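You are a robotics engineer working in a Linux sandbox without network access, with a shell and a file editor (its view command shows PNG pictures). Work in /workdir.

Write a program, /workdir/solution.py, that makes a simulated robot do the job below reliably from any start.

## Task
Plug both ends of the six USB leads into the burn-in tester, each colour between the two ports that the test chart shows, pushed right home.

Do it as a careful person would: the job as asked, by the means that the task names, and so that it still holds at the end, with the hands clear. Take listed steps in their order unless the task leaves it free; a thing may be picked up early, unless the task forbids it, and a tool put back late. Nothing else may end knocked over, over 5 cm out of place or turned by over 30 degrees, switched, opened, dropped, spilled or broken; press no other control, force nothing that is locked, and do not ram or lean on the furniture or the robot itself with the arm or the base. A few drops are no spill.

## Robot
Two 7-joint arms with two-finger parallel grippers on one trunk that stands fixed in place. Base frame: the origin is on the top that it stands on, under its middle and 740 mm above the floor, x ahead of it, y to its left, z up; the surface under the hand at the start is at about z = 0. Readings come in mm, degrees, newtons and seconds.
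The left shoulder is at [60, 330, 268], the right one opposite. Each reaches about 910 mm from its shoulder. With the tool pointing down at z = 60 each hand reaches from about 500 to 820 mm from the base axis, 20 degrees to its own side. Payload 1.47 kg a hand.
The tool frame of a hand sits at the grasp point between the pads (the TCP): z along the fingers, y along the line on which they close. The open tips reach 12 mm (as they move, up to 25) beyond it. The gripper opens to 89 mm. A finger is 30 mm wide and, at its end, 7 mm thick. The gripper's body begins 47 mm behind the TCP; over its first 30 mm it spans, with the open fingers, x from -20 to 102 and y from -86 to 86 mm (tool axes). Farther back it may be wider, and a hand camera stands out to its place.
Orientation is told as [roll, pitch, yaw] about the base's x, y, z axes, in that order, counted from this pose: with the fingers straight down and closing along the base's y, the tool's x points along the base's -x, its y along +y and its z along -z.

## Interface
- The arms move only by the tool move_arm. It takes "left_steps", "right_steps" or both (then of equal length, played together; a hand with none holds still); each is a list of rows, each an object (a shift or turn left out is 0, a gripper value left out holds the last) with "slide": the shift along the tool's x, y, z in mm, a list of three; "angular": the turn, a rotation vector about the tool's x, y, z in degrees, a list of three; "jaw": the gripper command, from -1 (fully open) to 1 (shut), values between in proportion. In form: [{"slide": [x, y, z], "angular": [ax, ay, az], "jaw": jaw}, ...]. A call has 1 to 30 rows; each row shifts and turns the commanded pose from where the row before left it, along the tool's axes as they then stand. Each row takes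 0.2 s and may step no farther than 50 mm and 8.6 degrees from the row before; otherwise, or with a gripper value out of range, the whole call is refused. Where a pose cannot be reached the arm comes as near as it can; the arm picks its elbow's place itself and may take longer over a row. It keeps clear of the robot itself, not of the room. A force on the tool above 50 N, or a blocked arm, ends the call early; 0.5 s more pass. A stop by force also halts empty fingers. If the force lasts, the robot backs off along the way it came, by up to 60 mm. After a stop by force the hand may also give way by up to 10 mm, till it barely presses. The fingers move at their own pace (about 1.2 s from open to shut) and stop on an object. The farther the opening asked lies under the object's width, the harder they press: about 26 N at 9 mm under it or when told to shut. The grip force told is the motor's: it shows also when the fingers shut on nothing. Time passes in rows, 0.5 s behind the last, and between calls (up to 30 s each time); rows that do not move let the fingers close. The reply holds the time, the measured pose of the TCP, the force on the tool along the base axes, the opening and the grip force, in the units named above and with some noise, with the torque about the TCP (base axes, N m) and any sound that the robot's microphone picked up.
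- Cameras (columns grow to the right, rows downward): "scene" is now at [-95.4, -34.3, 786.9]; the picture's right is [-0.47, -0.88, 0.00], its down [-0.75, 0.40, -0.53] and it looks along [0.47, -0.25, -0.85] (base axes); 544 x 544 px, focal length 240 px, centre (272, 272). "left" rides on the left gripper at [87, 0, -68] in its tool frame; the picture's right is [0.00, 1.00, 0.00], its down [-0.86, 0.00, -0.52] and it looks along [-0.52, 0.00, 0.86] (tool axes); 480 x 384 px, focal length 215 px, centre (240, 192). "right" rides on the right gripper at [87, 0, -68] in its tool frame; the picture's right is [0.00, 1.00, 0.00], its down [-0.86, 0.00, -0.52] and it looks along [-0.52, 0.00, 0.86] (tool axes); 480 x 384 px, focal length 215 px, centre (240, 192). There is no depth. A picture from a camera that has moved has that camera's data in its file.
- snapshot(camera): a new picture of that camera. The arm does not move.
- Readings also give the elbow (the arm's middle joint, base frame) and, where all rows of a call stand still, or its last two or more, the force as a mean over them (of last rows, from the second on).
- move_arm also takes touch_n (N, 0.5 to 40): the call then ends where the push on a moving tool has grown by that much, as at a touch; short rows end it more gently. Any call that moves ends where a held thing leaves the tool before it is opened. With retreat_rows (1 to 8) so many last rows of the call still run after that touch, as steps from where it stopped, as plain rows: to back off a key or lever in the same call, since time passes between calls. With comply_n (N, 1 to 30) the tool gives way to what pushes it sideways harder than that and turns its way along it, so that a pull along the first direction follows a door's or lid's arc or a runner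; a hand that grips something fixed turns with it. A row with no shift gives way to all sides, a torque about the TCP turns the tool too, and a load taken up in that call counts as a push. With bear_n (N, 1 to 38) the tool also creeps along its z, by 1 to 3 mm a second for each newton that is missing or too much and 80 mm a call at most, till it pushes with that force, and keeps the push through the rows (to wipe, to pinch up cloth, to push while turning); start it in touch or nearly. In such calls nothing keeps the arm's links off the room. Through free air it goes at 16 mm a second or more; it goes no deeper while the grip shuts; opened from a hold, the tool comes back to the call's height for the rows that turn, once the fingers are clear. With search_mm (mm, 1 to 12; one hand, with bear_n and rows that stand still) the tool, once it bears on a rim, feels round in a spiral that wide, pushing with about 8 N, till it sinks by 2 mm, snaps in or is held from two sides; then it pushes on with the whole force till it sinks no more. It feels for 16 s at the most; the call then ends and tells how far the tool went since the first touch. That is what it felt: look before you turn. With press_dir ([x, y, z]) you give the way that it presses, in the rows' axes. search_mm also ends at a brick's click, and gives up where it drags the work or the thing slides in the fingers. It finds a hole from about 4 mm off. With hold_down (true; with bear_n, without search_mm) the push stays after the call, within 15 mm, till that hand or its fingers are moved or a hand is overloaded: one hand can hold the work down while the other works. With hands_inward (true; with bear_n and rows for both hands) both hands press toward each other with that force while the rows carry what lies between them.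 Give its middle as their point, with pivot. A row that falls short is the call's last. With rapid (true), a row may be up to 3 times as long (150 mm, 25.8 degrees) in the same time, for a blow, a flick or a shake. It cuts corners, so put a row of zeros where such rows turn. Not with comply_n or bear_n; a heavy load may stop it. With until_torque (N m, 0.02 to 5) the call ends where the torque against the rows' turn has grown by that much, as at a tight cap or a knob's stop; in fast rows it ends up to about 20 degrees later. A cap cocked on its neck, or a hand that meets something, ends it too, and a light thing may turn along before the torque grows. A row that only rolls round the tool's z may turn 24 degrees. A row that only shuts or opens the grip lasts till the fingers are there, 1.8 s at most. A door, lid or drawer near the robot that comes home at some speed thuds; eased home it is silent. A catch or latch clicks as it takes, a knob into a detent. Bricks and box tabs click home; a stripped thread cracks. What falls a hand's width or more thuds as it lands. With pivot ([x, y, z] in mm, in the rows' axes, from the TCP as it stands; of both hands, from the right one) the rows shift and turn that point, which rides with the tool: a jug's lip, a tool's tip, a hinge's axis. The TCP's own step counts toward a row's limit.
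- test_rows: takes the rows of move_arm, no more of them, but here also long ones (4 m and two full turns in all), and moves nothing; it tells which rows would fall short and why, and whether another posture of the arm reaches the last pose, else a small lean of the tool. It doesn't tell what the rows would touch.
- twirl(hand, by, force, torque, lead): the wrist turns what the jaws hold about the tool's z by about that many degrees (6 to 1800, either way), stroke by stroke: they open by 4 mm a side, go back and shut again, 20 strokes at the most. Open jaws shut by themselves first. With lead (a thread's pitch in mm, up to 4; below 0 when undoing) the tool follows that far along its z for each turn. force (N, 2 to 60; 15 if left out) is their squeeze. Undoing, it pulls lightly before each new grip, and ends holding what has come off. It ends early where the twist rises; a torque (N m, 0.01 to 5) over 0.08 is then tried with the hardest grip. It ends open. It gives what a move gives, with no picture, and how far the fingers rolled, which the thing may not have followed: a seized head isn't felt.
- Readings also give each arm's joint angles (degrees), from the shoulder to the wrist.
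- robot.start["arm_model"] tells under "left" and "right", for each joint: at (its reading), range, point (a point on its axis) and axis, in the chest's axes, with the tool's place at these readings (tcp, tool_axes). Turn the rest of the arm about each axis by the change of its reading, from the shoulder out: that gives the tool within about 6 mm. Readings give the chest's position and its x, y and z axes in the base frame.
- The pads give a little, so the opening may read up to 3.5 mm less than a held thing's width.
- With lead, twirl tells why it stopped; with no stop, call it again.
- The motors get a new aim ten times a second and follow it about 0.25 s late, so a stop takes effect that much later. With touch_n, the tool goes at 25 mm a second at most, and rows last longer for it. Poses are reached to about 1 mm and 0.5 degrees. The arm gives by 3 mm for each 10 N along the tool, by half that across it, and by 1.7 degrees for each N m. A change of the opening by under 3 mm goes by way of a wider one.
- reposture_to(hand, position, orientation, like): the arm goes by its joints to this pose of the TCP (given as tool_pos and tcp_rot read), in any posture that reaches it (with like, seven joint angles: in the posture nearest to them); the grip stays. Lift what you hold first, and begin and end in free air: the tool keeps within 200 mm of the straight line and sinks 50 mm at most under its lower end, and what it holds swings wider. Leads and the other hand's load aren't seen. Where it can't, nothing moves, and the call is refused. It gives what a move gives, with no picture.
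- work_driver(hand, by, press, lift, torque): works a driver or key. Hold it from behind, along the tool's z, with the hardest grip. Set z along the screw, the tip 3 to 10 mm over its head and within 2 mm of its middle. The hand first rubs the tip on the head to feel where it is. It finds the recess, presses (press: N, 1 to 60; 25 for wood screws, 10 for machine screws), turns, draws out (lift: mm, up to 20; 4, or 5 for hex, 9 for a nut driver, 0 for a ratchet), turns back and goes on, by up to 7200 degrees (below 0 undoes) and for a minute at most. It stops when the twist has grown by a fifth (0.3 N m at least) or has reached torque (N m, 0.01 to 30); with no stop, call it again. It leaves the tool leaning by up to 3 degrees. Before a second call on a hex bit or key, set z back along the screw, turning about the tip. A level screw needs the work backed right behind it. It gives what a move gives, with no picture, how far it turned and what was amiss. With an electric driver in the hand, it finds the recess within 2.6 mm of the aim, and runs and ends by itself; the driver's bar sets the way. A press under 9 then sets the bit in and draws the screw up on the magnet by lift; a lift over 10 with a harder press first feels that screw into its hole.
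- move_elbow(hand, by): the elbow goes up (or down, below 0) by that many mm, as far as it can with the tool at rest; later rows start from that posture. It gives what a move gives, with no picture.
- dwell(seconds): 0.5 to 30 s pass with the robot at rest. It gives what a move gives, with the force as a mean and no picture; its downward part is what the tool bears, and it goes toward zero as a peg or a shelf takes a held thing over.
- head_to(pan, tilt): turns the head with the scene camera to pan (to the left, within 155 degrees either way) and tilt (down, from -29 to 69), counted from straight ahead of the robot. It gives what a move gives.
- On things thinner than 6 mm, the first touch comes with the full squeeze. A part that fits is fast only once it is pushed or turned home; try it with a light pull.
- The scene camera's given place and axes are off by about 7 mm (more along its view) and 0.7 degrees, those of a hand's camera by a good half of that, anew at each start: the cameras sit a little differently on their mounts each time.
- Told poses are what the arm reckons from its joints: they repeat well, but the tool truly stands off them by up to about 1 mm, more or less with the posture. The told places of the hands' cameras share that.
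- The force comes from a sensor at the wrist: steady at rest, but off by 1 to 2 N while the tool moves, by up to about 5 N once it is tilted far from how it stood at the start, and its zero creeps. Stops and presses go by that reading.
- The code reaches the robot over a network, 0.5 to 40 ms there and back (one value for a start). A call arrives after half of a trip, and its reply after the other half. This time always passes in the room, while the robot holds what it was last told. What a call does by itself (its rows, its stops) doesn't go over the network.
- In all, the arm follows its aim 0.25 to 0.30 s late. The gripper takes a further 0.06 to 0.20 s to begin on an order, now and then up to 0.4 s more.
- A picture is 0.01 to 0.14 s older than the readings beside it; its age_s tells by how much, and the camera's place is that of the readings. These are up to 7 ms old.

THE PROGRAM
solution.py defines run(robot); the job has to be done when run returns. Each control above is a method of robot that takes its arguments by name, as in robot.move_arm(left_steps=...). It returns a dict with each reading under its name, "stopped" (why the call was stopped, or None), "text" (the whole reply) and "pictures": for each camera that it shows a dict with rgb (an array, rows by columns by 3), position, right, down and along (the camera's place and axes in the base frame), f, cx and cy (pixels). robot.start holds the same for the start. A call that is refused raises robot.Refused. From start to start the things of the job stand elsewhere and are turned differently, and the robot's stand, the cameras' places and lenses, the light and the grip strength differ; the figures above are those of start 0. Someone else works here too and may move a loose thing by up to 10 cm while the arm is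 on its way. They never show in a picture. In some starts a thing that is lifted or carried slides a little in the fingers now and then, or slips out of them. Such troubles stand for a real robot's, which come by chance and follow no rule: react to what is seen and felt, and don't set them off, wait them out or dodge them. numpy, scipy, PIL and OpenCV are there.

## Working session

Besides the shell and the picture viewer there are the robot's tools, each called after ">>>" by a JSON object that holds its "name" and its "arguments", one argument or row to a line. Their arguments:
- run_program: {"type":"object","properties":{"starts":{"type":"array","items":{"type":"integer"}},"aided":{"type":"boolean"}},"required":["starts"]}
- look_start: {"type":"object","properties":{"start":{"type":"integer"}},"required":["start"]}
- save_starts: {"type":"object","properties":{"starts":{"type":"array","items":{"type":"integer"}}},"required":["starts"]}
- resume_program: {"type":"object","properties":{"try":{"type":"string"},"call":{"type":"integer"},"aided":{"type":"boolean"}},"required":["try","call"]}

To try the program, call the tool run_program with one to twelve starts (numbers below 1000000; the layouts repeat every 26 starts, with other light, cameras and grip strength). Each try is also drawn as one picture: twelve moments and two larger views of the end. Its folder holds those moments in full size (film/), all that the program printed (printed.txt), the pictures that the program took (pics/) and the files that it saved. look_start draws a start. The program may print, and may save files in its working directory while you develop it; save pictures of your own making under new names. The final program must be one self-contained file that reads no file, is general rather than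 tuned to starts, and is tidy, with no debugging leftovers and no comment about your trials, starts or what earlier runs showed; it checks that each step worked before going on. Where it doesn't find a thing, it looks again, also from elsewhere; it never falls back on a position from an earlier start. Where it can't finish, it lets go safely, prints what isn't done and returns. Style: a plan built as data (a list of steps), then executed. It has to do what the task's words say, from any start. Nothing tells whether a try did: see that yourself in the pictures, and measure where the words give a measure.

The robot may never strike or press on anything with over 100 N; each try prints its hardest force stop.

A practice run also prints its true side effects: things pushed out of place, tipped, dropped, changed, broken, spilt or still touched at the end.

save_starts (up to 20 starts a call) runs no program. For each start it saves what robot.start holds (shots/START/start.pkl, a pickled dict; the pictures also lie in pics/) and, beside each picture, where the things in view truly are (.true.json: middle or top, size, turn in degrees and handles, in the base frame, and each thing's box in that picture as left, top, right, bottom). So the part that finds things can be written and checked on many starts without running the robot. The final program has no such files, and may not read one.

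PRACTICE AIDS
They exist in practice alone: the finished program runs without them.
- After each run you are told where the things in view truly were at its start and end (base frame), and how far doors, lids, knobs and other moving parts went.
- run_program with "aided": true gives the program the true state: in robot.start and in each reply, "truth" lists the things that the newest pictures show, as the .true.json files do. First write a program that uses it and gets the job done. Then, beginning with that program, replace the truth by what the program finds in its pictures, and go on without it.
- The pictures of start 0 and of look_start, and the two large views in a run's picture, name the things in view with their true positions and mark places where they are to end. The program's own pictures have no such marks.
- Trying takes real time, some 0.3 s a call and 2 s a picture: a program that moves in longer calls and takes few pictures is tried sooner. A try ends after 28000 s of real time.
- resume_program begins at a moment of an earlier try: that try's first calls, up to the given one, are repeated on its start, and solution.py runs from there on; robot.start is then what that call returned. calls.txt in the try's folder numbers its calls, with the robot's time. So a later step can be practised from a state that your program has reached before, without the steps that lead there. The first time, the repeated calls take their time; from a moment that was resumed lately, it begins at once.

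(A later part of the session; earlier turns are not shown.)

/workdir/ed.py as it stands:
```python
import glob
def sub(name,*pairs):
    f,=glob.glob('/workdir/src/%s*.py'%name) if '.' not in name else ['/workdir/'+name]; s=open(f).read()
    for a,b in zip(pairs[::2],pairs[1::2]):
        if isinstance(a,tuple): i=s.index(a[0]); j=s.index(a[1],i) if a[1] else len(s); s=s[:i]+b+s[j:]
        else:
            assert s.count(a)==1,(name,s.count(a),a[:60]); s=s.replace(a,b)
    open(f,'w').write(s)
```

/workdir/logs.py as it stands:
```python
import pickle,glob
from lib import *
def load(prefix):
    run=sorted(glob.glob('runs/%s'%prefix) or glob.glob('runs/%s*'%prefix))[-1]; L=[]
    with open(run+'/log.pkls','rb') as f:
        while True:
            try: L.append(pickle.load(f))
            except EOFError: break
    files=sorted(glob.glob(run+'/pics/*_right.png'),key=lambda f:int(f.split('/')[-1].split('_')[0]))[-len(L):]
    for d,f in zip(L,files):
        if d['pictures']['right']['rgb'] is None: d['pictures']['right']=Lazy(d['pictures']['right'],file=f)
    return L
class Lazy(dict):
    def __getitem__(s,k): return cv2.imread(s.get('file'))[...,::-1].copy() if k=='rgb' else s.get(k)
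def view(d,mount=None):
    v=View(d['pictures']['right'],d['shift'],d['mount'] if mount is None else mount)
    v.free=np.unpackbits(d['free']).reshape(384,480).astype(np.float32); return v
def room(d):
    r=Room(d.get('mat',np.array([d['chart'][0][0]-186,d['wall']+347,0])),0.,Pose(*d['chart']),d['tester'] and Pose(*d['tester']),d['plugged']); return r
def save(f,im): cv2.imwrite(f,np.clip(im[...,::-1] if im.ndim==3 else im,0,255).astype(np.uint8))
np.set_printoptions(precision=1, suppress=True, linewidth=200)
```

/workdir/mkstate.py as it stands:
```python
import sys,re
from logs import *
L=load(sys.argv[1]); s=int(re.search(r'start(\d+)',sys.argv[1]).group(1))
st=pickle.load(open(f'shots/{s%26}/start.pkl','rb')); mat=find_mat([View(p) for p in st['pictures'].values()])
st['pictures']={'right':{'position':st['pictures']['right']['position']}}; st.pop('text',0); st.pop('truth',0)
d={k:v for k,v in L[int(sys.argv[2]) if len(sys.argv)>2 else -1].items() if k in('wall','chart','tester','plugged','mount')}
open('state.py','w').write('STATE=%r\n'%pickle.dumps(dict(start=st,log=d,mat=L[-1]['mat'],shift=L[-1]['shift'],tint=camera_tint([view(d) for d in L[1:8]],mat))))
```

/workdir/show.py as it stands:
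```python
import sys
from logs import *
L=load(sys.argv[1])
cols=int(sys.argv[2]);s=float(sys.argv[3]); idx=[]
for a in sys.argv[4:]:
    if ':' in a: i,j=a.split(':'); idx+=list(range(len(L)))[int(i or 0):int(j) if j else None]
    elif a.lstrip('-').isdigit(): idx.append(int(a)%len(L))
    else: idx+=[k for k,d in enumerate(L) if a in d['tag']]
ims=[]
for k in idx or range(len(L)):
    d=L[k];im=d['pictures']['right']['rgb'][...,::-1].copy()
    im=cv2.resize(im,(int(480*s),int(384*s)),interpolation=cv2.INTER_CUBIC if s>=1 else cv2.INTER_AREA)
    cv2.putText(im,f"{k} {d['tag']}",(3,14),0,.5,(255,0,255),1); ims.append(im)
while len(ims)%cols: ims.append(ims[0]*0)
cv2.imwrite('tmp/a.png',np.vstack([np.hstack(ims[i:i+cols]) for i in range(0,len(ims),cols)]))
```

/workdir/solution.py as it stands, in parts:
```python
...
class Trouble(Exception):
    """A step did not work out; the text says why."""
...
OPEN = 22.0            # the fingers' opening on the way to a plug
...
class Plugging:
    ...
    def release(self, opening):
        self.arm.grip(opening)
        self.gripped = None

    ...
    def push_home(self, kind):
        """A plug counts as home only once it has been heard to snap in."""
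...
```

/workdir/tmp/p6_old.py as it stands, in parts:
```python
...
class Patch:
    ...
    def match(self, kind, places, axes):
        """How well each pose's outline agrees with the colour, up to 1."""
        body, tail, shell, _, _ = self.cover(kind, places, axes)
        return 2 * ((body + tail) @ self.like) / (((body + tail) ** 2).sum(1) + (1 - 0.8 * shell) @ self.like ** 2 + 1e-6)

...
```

View /workdir/tmp/a.png

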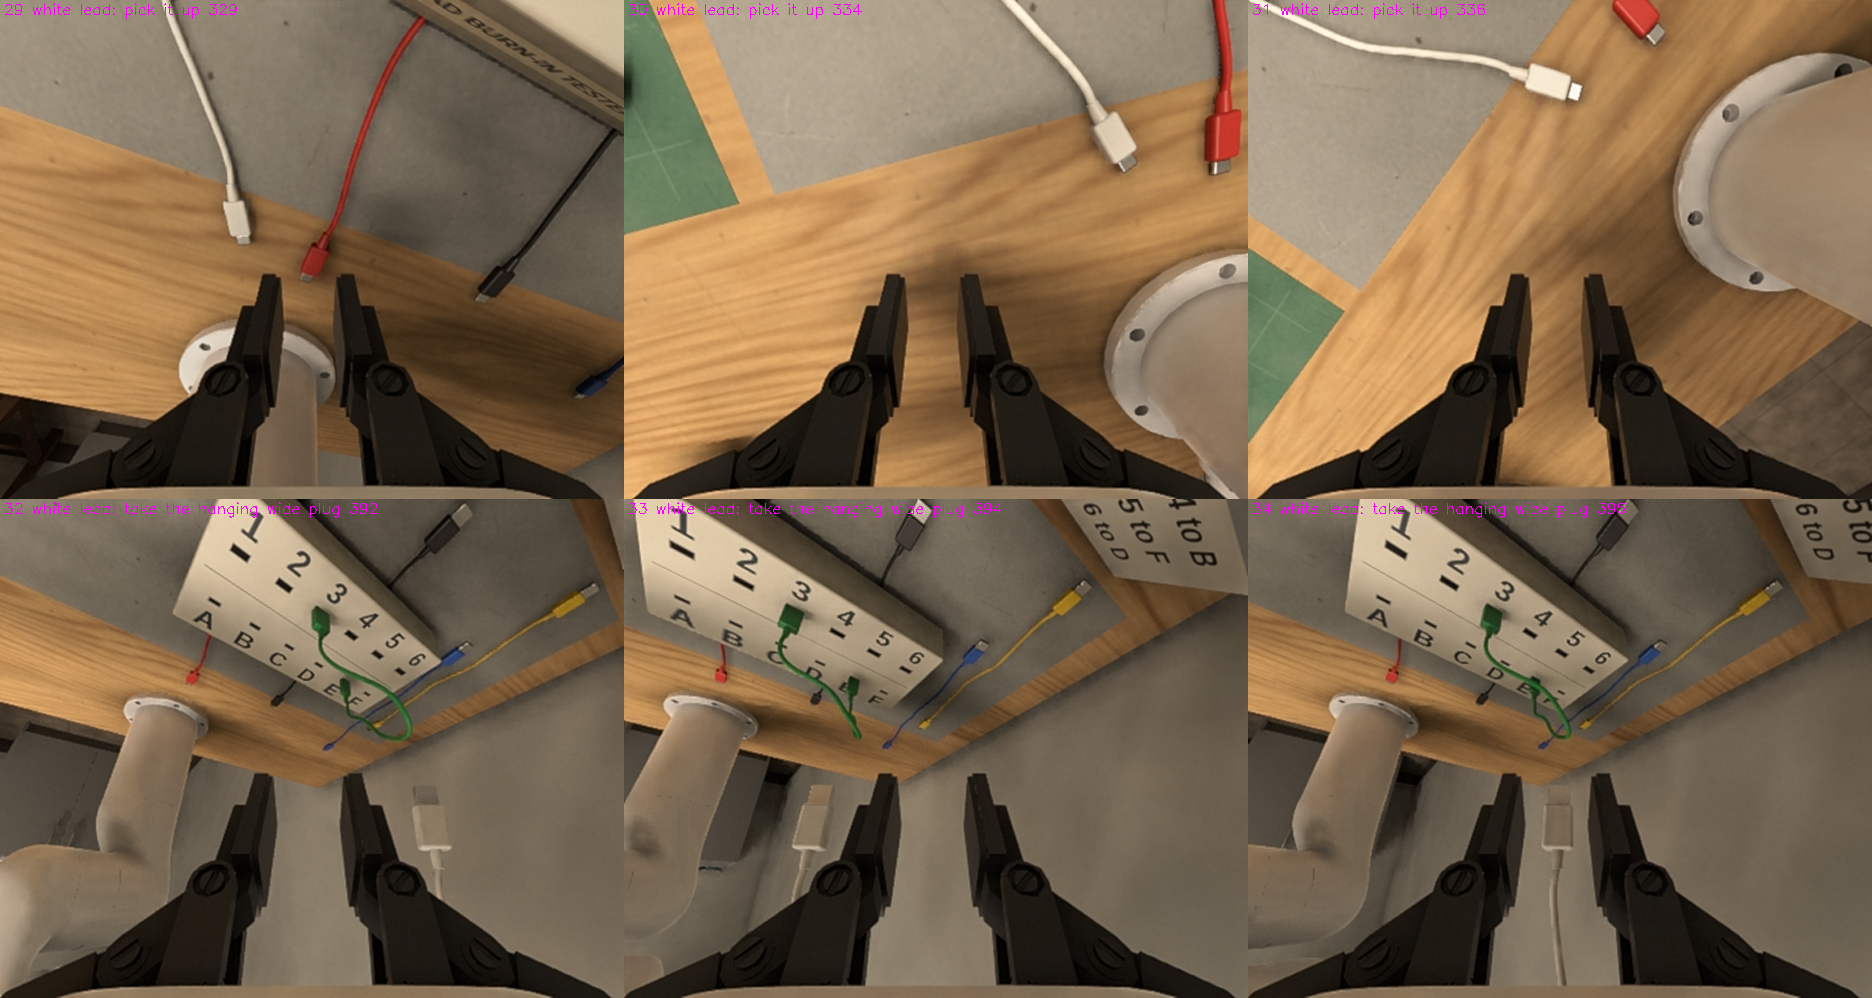

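```bash
cd /workdir && python show.py 050_start383 3 1.3 35 36 37 38 40 41
```

```text
(no output)
```

View /workdir/tmp/a.png

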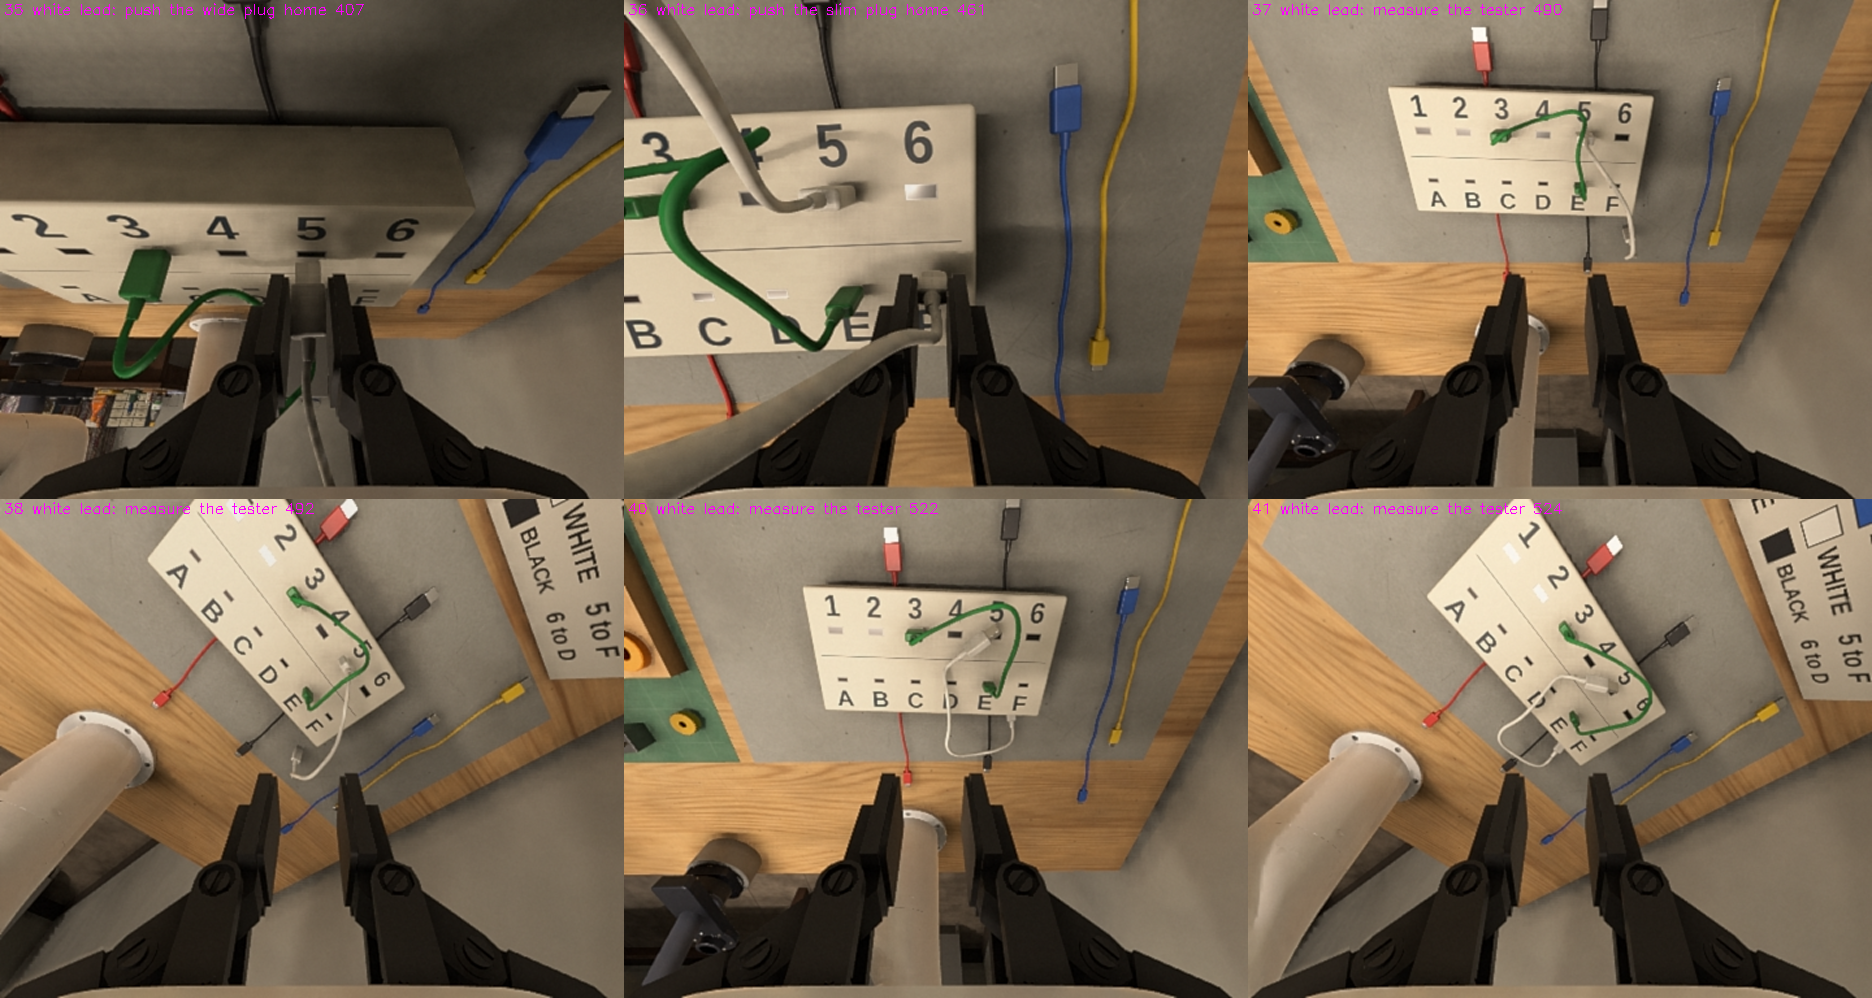

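```bash
cd /workdir && python - <<'E'
import glob,re,collections
S=collections.defaultdict(list)
for f in sorted(glob.glob('runs/0[345]*/notes.txt')):
    run=f.split('/')[1]; n=int(run.split('start')[1].split('_')[0])%26 if 'start' in run else None
    if n not in (0,4,9,14,19,3) or run[:3] in('049',) or int(run[:3])<38: continue
    ph=0; cur={}
    for l in open(f):
        if l.startswith('slide'): ph+=1
        m=re.match(r"(\w+) (wide|slim) (\S+) (\S+) \[(.*?)\]",l)
        if m: cur.setdefault((n,min(ph,1),m[1],m[2]),[]).append('o' if 'snap' in m[5] else 'T' if float(m[4])>(10 if m[2]=='slim' else 16) else 'x')
    for k,v in cur.items(): S[k].append(''.join(v))
for k in sorted(S):
    if k[1]==0 or any(v!='o' for v in S[k]): print(*k,' '.join(S[k]))
E
```

```text
0 0 blue slim o o o o
0 0 blue wide o o o o
0 0 green slim o o o o o
0 0 green wide o o o o xo
0 0 white slim TTTT o o o o
0 0 white wide x o o o o o
0 0 yellow slim o o o
0 0 yellow wide o o xo
3 0 black slim o
3 0 black wide o
3 0 blue slim o o o
3 0 blue wide o o o
3 0 green slim o o o
3 0 green wide o o o
3 0 white slim o o o
3 0 white wide o o o
3 0 yellow slim o o
3 0 yellow wide o o
4 0 blue slim o o o
4 0 blue wide o o o
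4 0 green slim o xxxTo o
4 0 green wide o oo o
4 0 white slim o o o
4 0 white wide xxo o o
4 0 yellow slim o To o
4 0 yellow wide o oxxo o
4 1 black wide o o o o xo xo
4 1 blue slim o xo o o o
4 1 green slim o xxo o o o
9 0 black slim o
9 0 black wide o
9 0 blue slim o o
9 0 blue wide o o
9 0 green slim o o
9 0 green wide o o
9 0 white slim o o o o
9 0 white wide o o o o
9 0 yellow slim o o
9 0 yellow wide o o
9 1 blue slim o xxxxo
9 1 blue wide o oxo
9 1 yellow wide xxxo o
14 0 blue slim o xo o
14 0 blue wide o o o
14 0 green slim xxxo o o
14 0 green wide o o o
14 0 white slim o xxxo o xxxx o
14 0 white wide o o o o o
14 0 yellow slim o xo o xxxT
14 0 yellow wide o o o o
14 1 black slim o xo o o o
19 0 blue slim o TTTT o o o o
19 0 blue wide o o o o o o
19 0 green slim o o To o o o o
19 0 green wide o o oo o o o o
19 0 white slim xo o T o o T
19 0 white wide o xxo xo o o o
19 0 yellow slim o xo o T o o
19 0 yellow wide xxo o o o o o
19 1 black wide o o o o o o xo
19 1 green wide xo
19 1 red slim o xxo o o o o o
19 1 red wide xxo o o o o o o
19 1 white slim o TTTT
```

```bash
cd /workdir && python - <<'E'
from ed import sub
sub('p8c','''            self.release(OPEN)
            raise Trouble("the lead is caught among the others")''','''            arm.balked.append(arm.entry)
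            self.push_home(kind)
            raise Trouble("the lead is caught among the others")''')
E
cat final.sh; ./final.sh; wc solution.py; sed -n 1,260p solution.py
```

```text
#!/bin/bash
# writes the tidy solution.py
cd /workdir; cat src/p*.py | grep -v -e '^ *NOTE(' -e 'TAG\[0\]' -e 'Spy(robot)' -e 'first = self.depth()' | sed -e 's/"\[:130\], robot.n)/")/' > solution.py
python - <<'P'
import ast,re,builtins
s=open('/workdir/solution.py').read(); t=ast.parse(s)
names=[n.name for n in ast.walk(t) if isinstance(n,(ast.FunctionDef,ast.ClassDef))]+[x.id for n in t.body if isinstance(n,ast.Assign) for g in n.targets for x in ast.walk(g) if isinstance(x,ast.Name)]+[a.asname or a.name for n in t.body if isinstance(n,(ast.Import,ast.ImportFrom)) for a in n.names]
used={n.id for n in ast.walk(t) if isinstance(n,ast.Name) and isinstance(n.ctx,ast.Load)}|{n.attr for n in ast.walk(t) if isinstance(n,ast.Attribute) and isinstance(n.ctx,ast.Load)}
names+=[n.attr for n in ast.walk(t) if isinstance(n,ast.Attribute) and isinstance(n.ctx,ast.Store)]
print('unused',sorted({n for n in names if n not in used and not n.startswith('__')}))
for f in ast.walk(t):
    if isinstance(f,ast.FunctionDef):
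        st={n.id for n in ast.walk(f) if isinstance(n,ast.Name) and isinstance(n.ctx,ast.Store)}|{a.arg for a in f.args.args}
        ld={n.id for n in ast.walk(f) if isinstance(n,ast.Name) and isinstance(n.ctx,ast.Load)}
        if st-ld-{'_','self'}: print('unused in',f.name,st-ld-{'_','self'})
bound={n.id for n in ast.walk(t) if isinstance(n,ast.Name) and isinstance(n.ctx,ast.Store)}|{n.arg for n in ast.walk(t) if isinstance(n,ast.arg)}|set(names)|set(dir(builtins))|{n.name for n in ast.walk(t) if isinstance(n,ast.ExceptHandler)}
print('undefined',{n.id for n in ast.walk(t) if isinstance(n,ast.Name)}-bound,'lines',s.count('\n'),'longest',max(map(len,s.splitlines())))
P
unused []
undefined set() lines 2551 longest 157
  2551  15846 132001 solution.py
"""Plugs the six USB leads into the burn-in tester as the test chart shows.

The right arm does the work. Lengths are in mm, in the base frame unless said otherwise.
"""
from contextlib import suppress
from copy import copy
from dataclasses import dataclass, field, replace
from functools import cache
from itertools import product

import cv2
import numpy as np
from scipy import ndimage, sparse
from scipy.optimize import least_squares, linear_sum_assignment
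from scipy.sparse.csgraph import dijkstra
from scipy.spatial.distance import cdist
from scipy.spatial.transform import Rotation

cv2.setNumThreads(1)

X, Y, Z = np.eye(3)
COLOURS = ("red", "yellow", "green", "blue", "white", "black")


@dataclass(frozen=True)
class Kind:
    """One of a lead's two plugs, and the row of ports that takes it."""
    name: str
    body: tuple    # length, width, thickness of the moulding
    shell: tuple   # the same of the metal end
    row: float     # the row's place across the tester
    labels: str


WIDE = Kind("wide", (23.0, 16.0, 8.4), (12.0, 12.0, 4.5), 24.0, "123456")
SLIM = Kind("slim", (22.0, 12.3, 7.0), (7.0, 8.3, 2.6), -24.0, "ABCDEF")
CABLE_RADIUS = 2.0
TESTER_SIZE = np.array([240.0, 120.0, 50.0])
PORT_COLUMNS = np.arange(6) * 38.0 - 95.0
CHART_SIZE = (420.0, 305.0)
CHART_LEAN = 30.0
MAT_SIZE = np.array([340.0, 570.0])
FINGER_REACH = 25.7        # of the nearly shut fingers, beyond the TCP
FINGER_HALF_WIDTH = 15.0
CAMERA_PLACE = np.array([86.3, 0.0, -66.4])    # in the tool frame
CAMERA_AXES = np.array([[0.0, -0.857, -0.515], [1.0, 0.0, 0.0], [0.0, -0.515, 0.857]])


class Trouble(Exception):
    """A step did not work out; the text says why."""


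class NoWay(Trouble):
    """The arm has no room for a move, and has not begun it."""


class FellShort(Trouble):
    """The arm came only near to a pose, without touching anything."""


class Caught(Trouble):
    """A lead does not come along."""


class Unplugged(Trouble):
    """A plug is not in the port into which it was pushed."""

    def __init__(self, work):
        super().__init__(f"a {work.colour} plug is not in its port")
        self.work = work


# ---------------------------------------------------------------- geometry

def unit(v):
    v = np.asarray(v, float)
    return v / np.maximum(np.linalg.norm(v, axis=-1, keepdims=True), 1e-9)


def norm(v):
    return np.linalg.norm(v, axis=-1)


def turn(axis, degrees):
    return Rotation.from_rotvec(np.asarray(axis) * np.radians(degrees)).as_matrix()


def rotvec(matrix):
    return Rotation.from_matrix(matrix).as_rotvec()


def heading(v):
    return float(np.degrees(np.arctan2(v[1], v[0])))


def toward(degrees):
    return np.array([np.cos(np.radians(degrees)), np.sin(np.radians(degrees)), 0.0])


def wrap(degrees):
    return (degrees + 180.0) % 360.0 - 180.0


def box_distance(points, low, high):
    """Signed distance from points to an axis-aligned box."""
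    d = np.maximum(np.asarray(low) - points, points - np.asarray(high))
    return norm(np.maximum(d, 0)) + np.minimum(d.max(-1), 0)


class Pose:
    """A frame: its origin p and its axes, the columns of R."""

    def __init__(self, p=(0, 0, 0), R=np.eye(3)):
        self.p, self.R = np.array(p, float), np.array(R, float)

    def __matmul__(self, other):
        return Pose(self.out(other.p), self.R @ other.R)

    def out(self, points):
        return np.asarray(points, float) @ self.R.T + self.p

    def into(self, points):
        return (np.asarray(points, float) - self.p) @ self.R

    def inverse(self):
        return Pose(-self.p @ self.R, self.R.T)

    def shifted(self, by):
        return Pose(self.p + by, self.R)

    def nudged(self, six):
        """Shifted (mm) and turned (degrees) along its own axes."""
        return self @ Pose(six[:3], Rotation.from_rotvec(np.radians(six[3:])).as_matrix())

    def gap(self, other):
        """Distance (mm) and angle (degrees) to another pose."""
        return float(norm(other.p - self.p)), float(np.degrees(norm(rotvec(self.R.T @ other.R))))

    def part_way(self, other, part):
        return Pose(self.p + part * (other.p - self.p), self.R @ Rotation.from_rotvec(part * rotvec(self.R.T @ other.R)).as_matrix())

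    def steps_to(self, other, mm, degrees):
        """Evenly spaced poses on the straight way to another pose, ending with it."""
        far, angle = self.gap(other)
        count = max(1, int(np.ceil(max(far / mm, angle / degrees))))
        return [self.part_way(other, k / count) for k in range(1, count)] + [other]


def subdivide(start, waypoints, mm, degrees):
    poses = [start]
    for pose in waypoints:
        poses += poses[-1].steps_to(pose, mm, degrees)
    return poses[1:]


def hand_axes(facing, lean=0.0):
    """Tool axes with the camera's side, and the tips by `lean` degrees, toward the heading `facing`."""
    return turn(Z, facing) @ turn(Y, -lean) @ np.diag([1.0, -1.0, -1.0])


def sight(target, distance, facing, slant, aside=0.0):
    """A tool pose whose camera sees a target clear of the fingers, slanting from the vertical toward `facing`."""
    axes = hand_axes(facing, slant + 15)
    return Pose(target - distance * hand_axes(facing, slant)[:, 2] + axes @ (aside * Y - CAMERA_PLACE), axes)


class View:
    """A picture with the pose of its camera (x right, y down, z along the sight)."""

    def __init__(self, picture, shift=np.zeros(3), mount=np.zeros(6)):
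        self.rgb = np.asarray(picture["rgb"], np.float32)
        self.f, self.centre = picture["f"], np.array([picture["cx"], picture["cy"]]) - 0.5
        axes = np.column_stack([picture["right"], picture["down"], picture["along"]])
        self.told = Pose(picture["position"] + shift, Rotation.from_matrix(axes).as_matrix())
        self.pose = self.told.nudged(mount)
        self.free = np.ones(self.rgb.shape[:2], np.float32)    # 0 where the hand hides the scene

    def project(self, points):
        local = self.pose.into(points)
        return self.centre + self.f * local[..., :2] / np.maximum(local[..., 2:], 1.0)

    def ray(self, pixels):
        flat = (np.asarray(pixels, float) - self.centre) / self.f
        return unit(np.concatenate([flat, np.ones_like(flat[..., :1])], -1) @ self.pose.R.T)

    def sample(self, points, image=None):
        """The picture's (or a like-sized image's) values at a 2-D array of points."""
        pixels = np.clip(self.project(points), -99, 9999).astype(np.float32)
        return cv2.remap(self.rgb if image is None else image, pixels, None, cv2.INTER_LINEAR)

    def shows(self, points):
        return self.sample(points, self.free) > 0.99


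def grid(xs, ys, z=0.0):
    """Points laid out as an image: columns along xs, rows along ys."""
    x, y = np.meshgrid(xs, ys)
    return np.dstack([x, y, np.full_like(x, z, dtype=float)])


# ---------------------------------------------------------------- the arm's shape and the room

# Balls that cover the arm: link, the joint they are measured from, offset with all joints at zero, radius.
ARM_BALLS = (
    (1, 1, (0, -10, 0), 52), (1, 1, (0, 35, 0), 52), (2, 1, (0, 85, 0), 52), (2, 1, (0, 85, 70), 48),
    (2, 1, (0, 55, 140), 52), (2, 1, (0, 0, 180), 52), (3, 1, (15, 0, 240), 50), (3, 3, (0, 15, 0), 50),
    (3, 3, (0, -35, 0), 50), (4, 3, (0, -88, 0), 48), (4, 3, (-35, -88, 60), 45), (4, 3, (-70, -70, 120), 52),
    (4, 3, (-77, -10, 140), 52), (5, 3, (-77, 0, 200), 46), (5, 5, (0, -35, -75), 50), (5, 5, (0, -55, 0), 42),
    (6, 5, (0, 5, 0), 45), (6, 5, (-76, 0, -20), 44), (6, 5, (-76, 0, 40), 42), (6, 5, (-76, 0, 90), 42))
SHOULDER_BALLS, WRIST_BALLS = slice(0, 7), slice(14, None)
FINGER_BALLS, FINGER_BALL_RADIUS = 12, 8
HANGING = 250.0    # from the TCP down to the part of a held lead that can catch on things


def hand_balls(opening):
    """Rows of centre (tool frame), radius and wanted margin of balls that cover the hand; the fingers come last."""
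    half = opening / 2
    balls = [(0, 0, -112, 40, 4), (60, 0, -100, 12, 4)]
    for s in (-1, 1):
        balls += [(0, s * 20, -68, 23, 4), (0, s * (38 + 0.7 * half), -57, 19, 4), (0, s * (36 + 0.7 * half), -82, 20, 4),
                  (87, s * 8, -62, 17, 5), (87, s * 8, -76, 17, 5), (6, s * (half + 13), -32, 13, 2), (-6, s * (half + 13), -32, 13, 2)]
    for s in (-1, 1):
        for t in (-1, 1):
            balls += [(t * 12, s * (half + 3.5), 22.5, 4, 1), (t * 9, s * (half + 7), 4, 8, 1), (t * 9, s * (half + 7), -13, 8, 1)]
    return np.array(balls, float)


# Space left to the workplace on the left, from the mat's middle: near and far x, least y, height.
NEIGHBOURS = ((-48, 162, 311, 30), (-36, 160, 318, 58), (40, 160, 318, 88), (-140, 400, 328, 30), (-140, 400, 400, 85))


@dataclass
class Room:
    """What the arm has to keep clear of, as far as it has been seen."""
    mat: np.ndarray          # middle of the work mat
    floor: float = 0.0       # nothing goes lower
    chart: Pose = None       # x along its foot, y up its face
    tester: Pose = None      # middle of its top, x along the rows, y toward the numbers
    plugged: list = field(default_factory=list)    # places of the filled ports on the tester
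    other_arm: tuple = None  # centres and radii of its balls, while it is near
    shy: bool = False        # in passing, the hand also keeps clear of the leads

    @property
    def wall_y(self):
        return self.mat[1] - 347

    def distance(self, points):
        """From points to the nearest thing that stands on the bench or beside it."""
        x, y, _ = np.moveaxis(points, -1, 0)
        found = [y - self.wall_y, min(self.mat[1] + 500, 270) - y]
        found += [box_distance(points - self.mat, (near, right, -50), (far, 900, top)) for near, far, right, top in NEIGHBOURS]
        if self.chart is not None:
            local = self.chart.into(points)
            found.append(box_distance(local, (-CHART_SIZE[0] / 2, -99, -130), (CHART_SIZE[0] / 2, CHART_SIZE[1] + 5, 0)))
            found.append(box_distance(local, (-900, -99, -130), (self.chart.p[1] - self.mat[1] - 357, CHART_SIZE[1] + 5, 15)))
            found.append(self.chart.p[0] + 215 - x)
        if self.tester is not None:
            local = self.tester.into(points)
            found.append(box_distance(local, TESTER_SIZE * (-0.5, -0.5, -2), TESTER_SIZE * (0.5, 0.5, 0)))
            found += [box_distance(local, (u - 8, v - 4, -9), (u + 8, v + 4, 27)) for u, v in self.plugged]
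```

```bash
cd /workdir && cp solution.py tmp/final_051.py && cp -r src tmp/src_051
```

```text
(no output)
```

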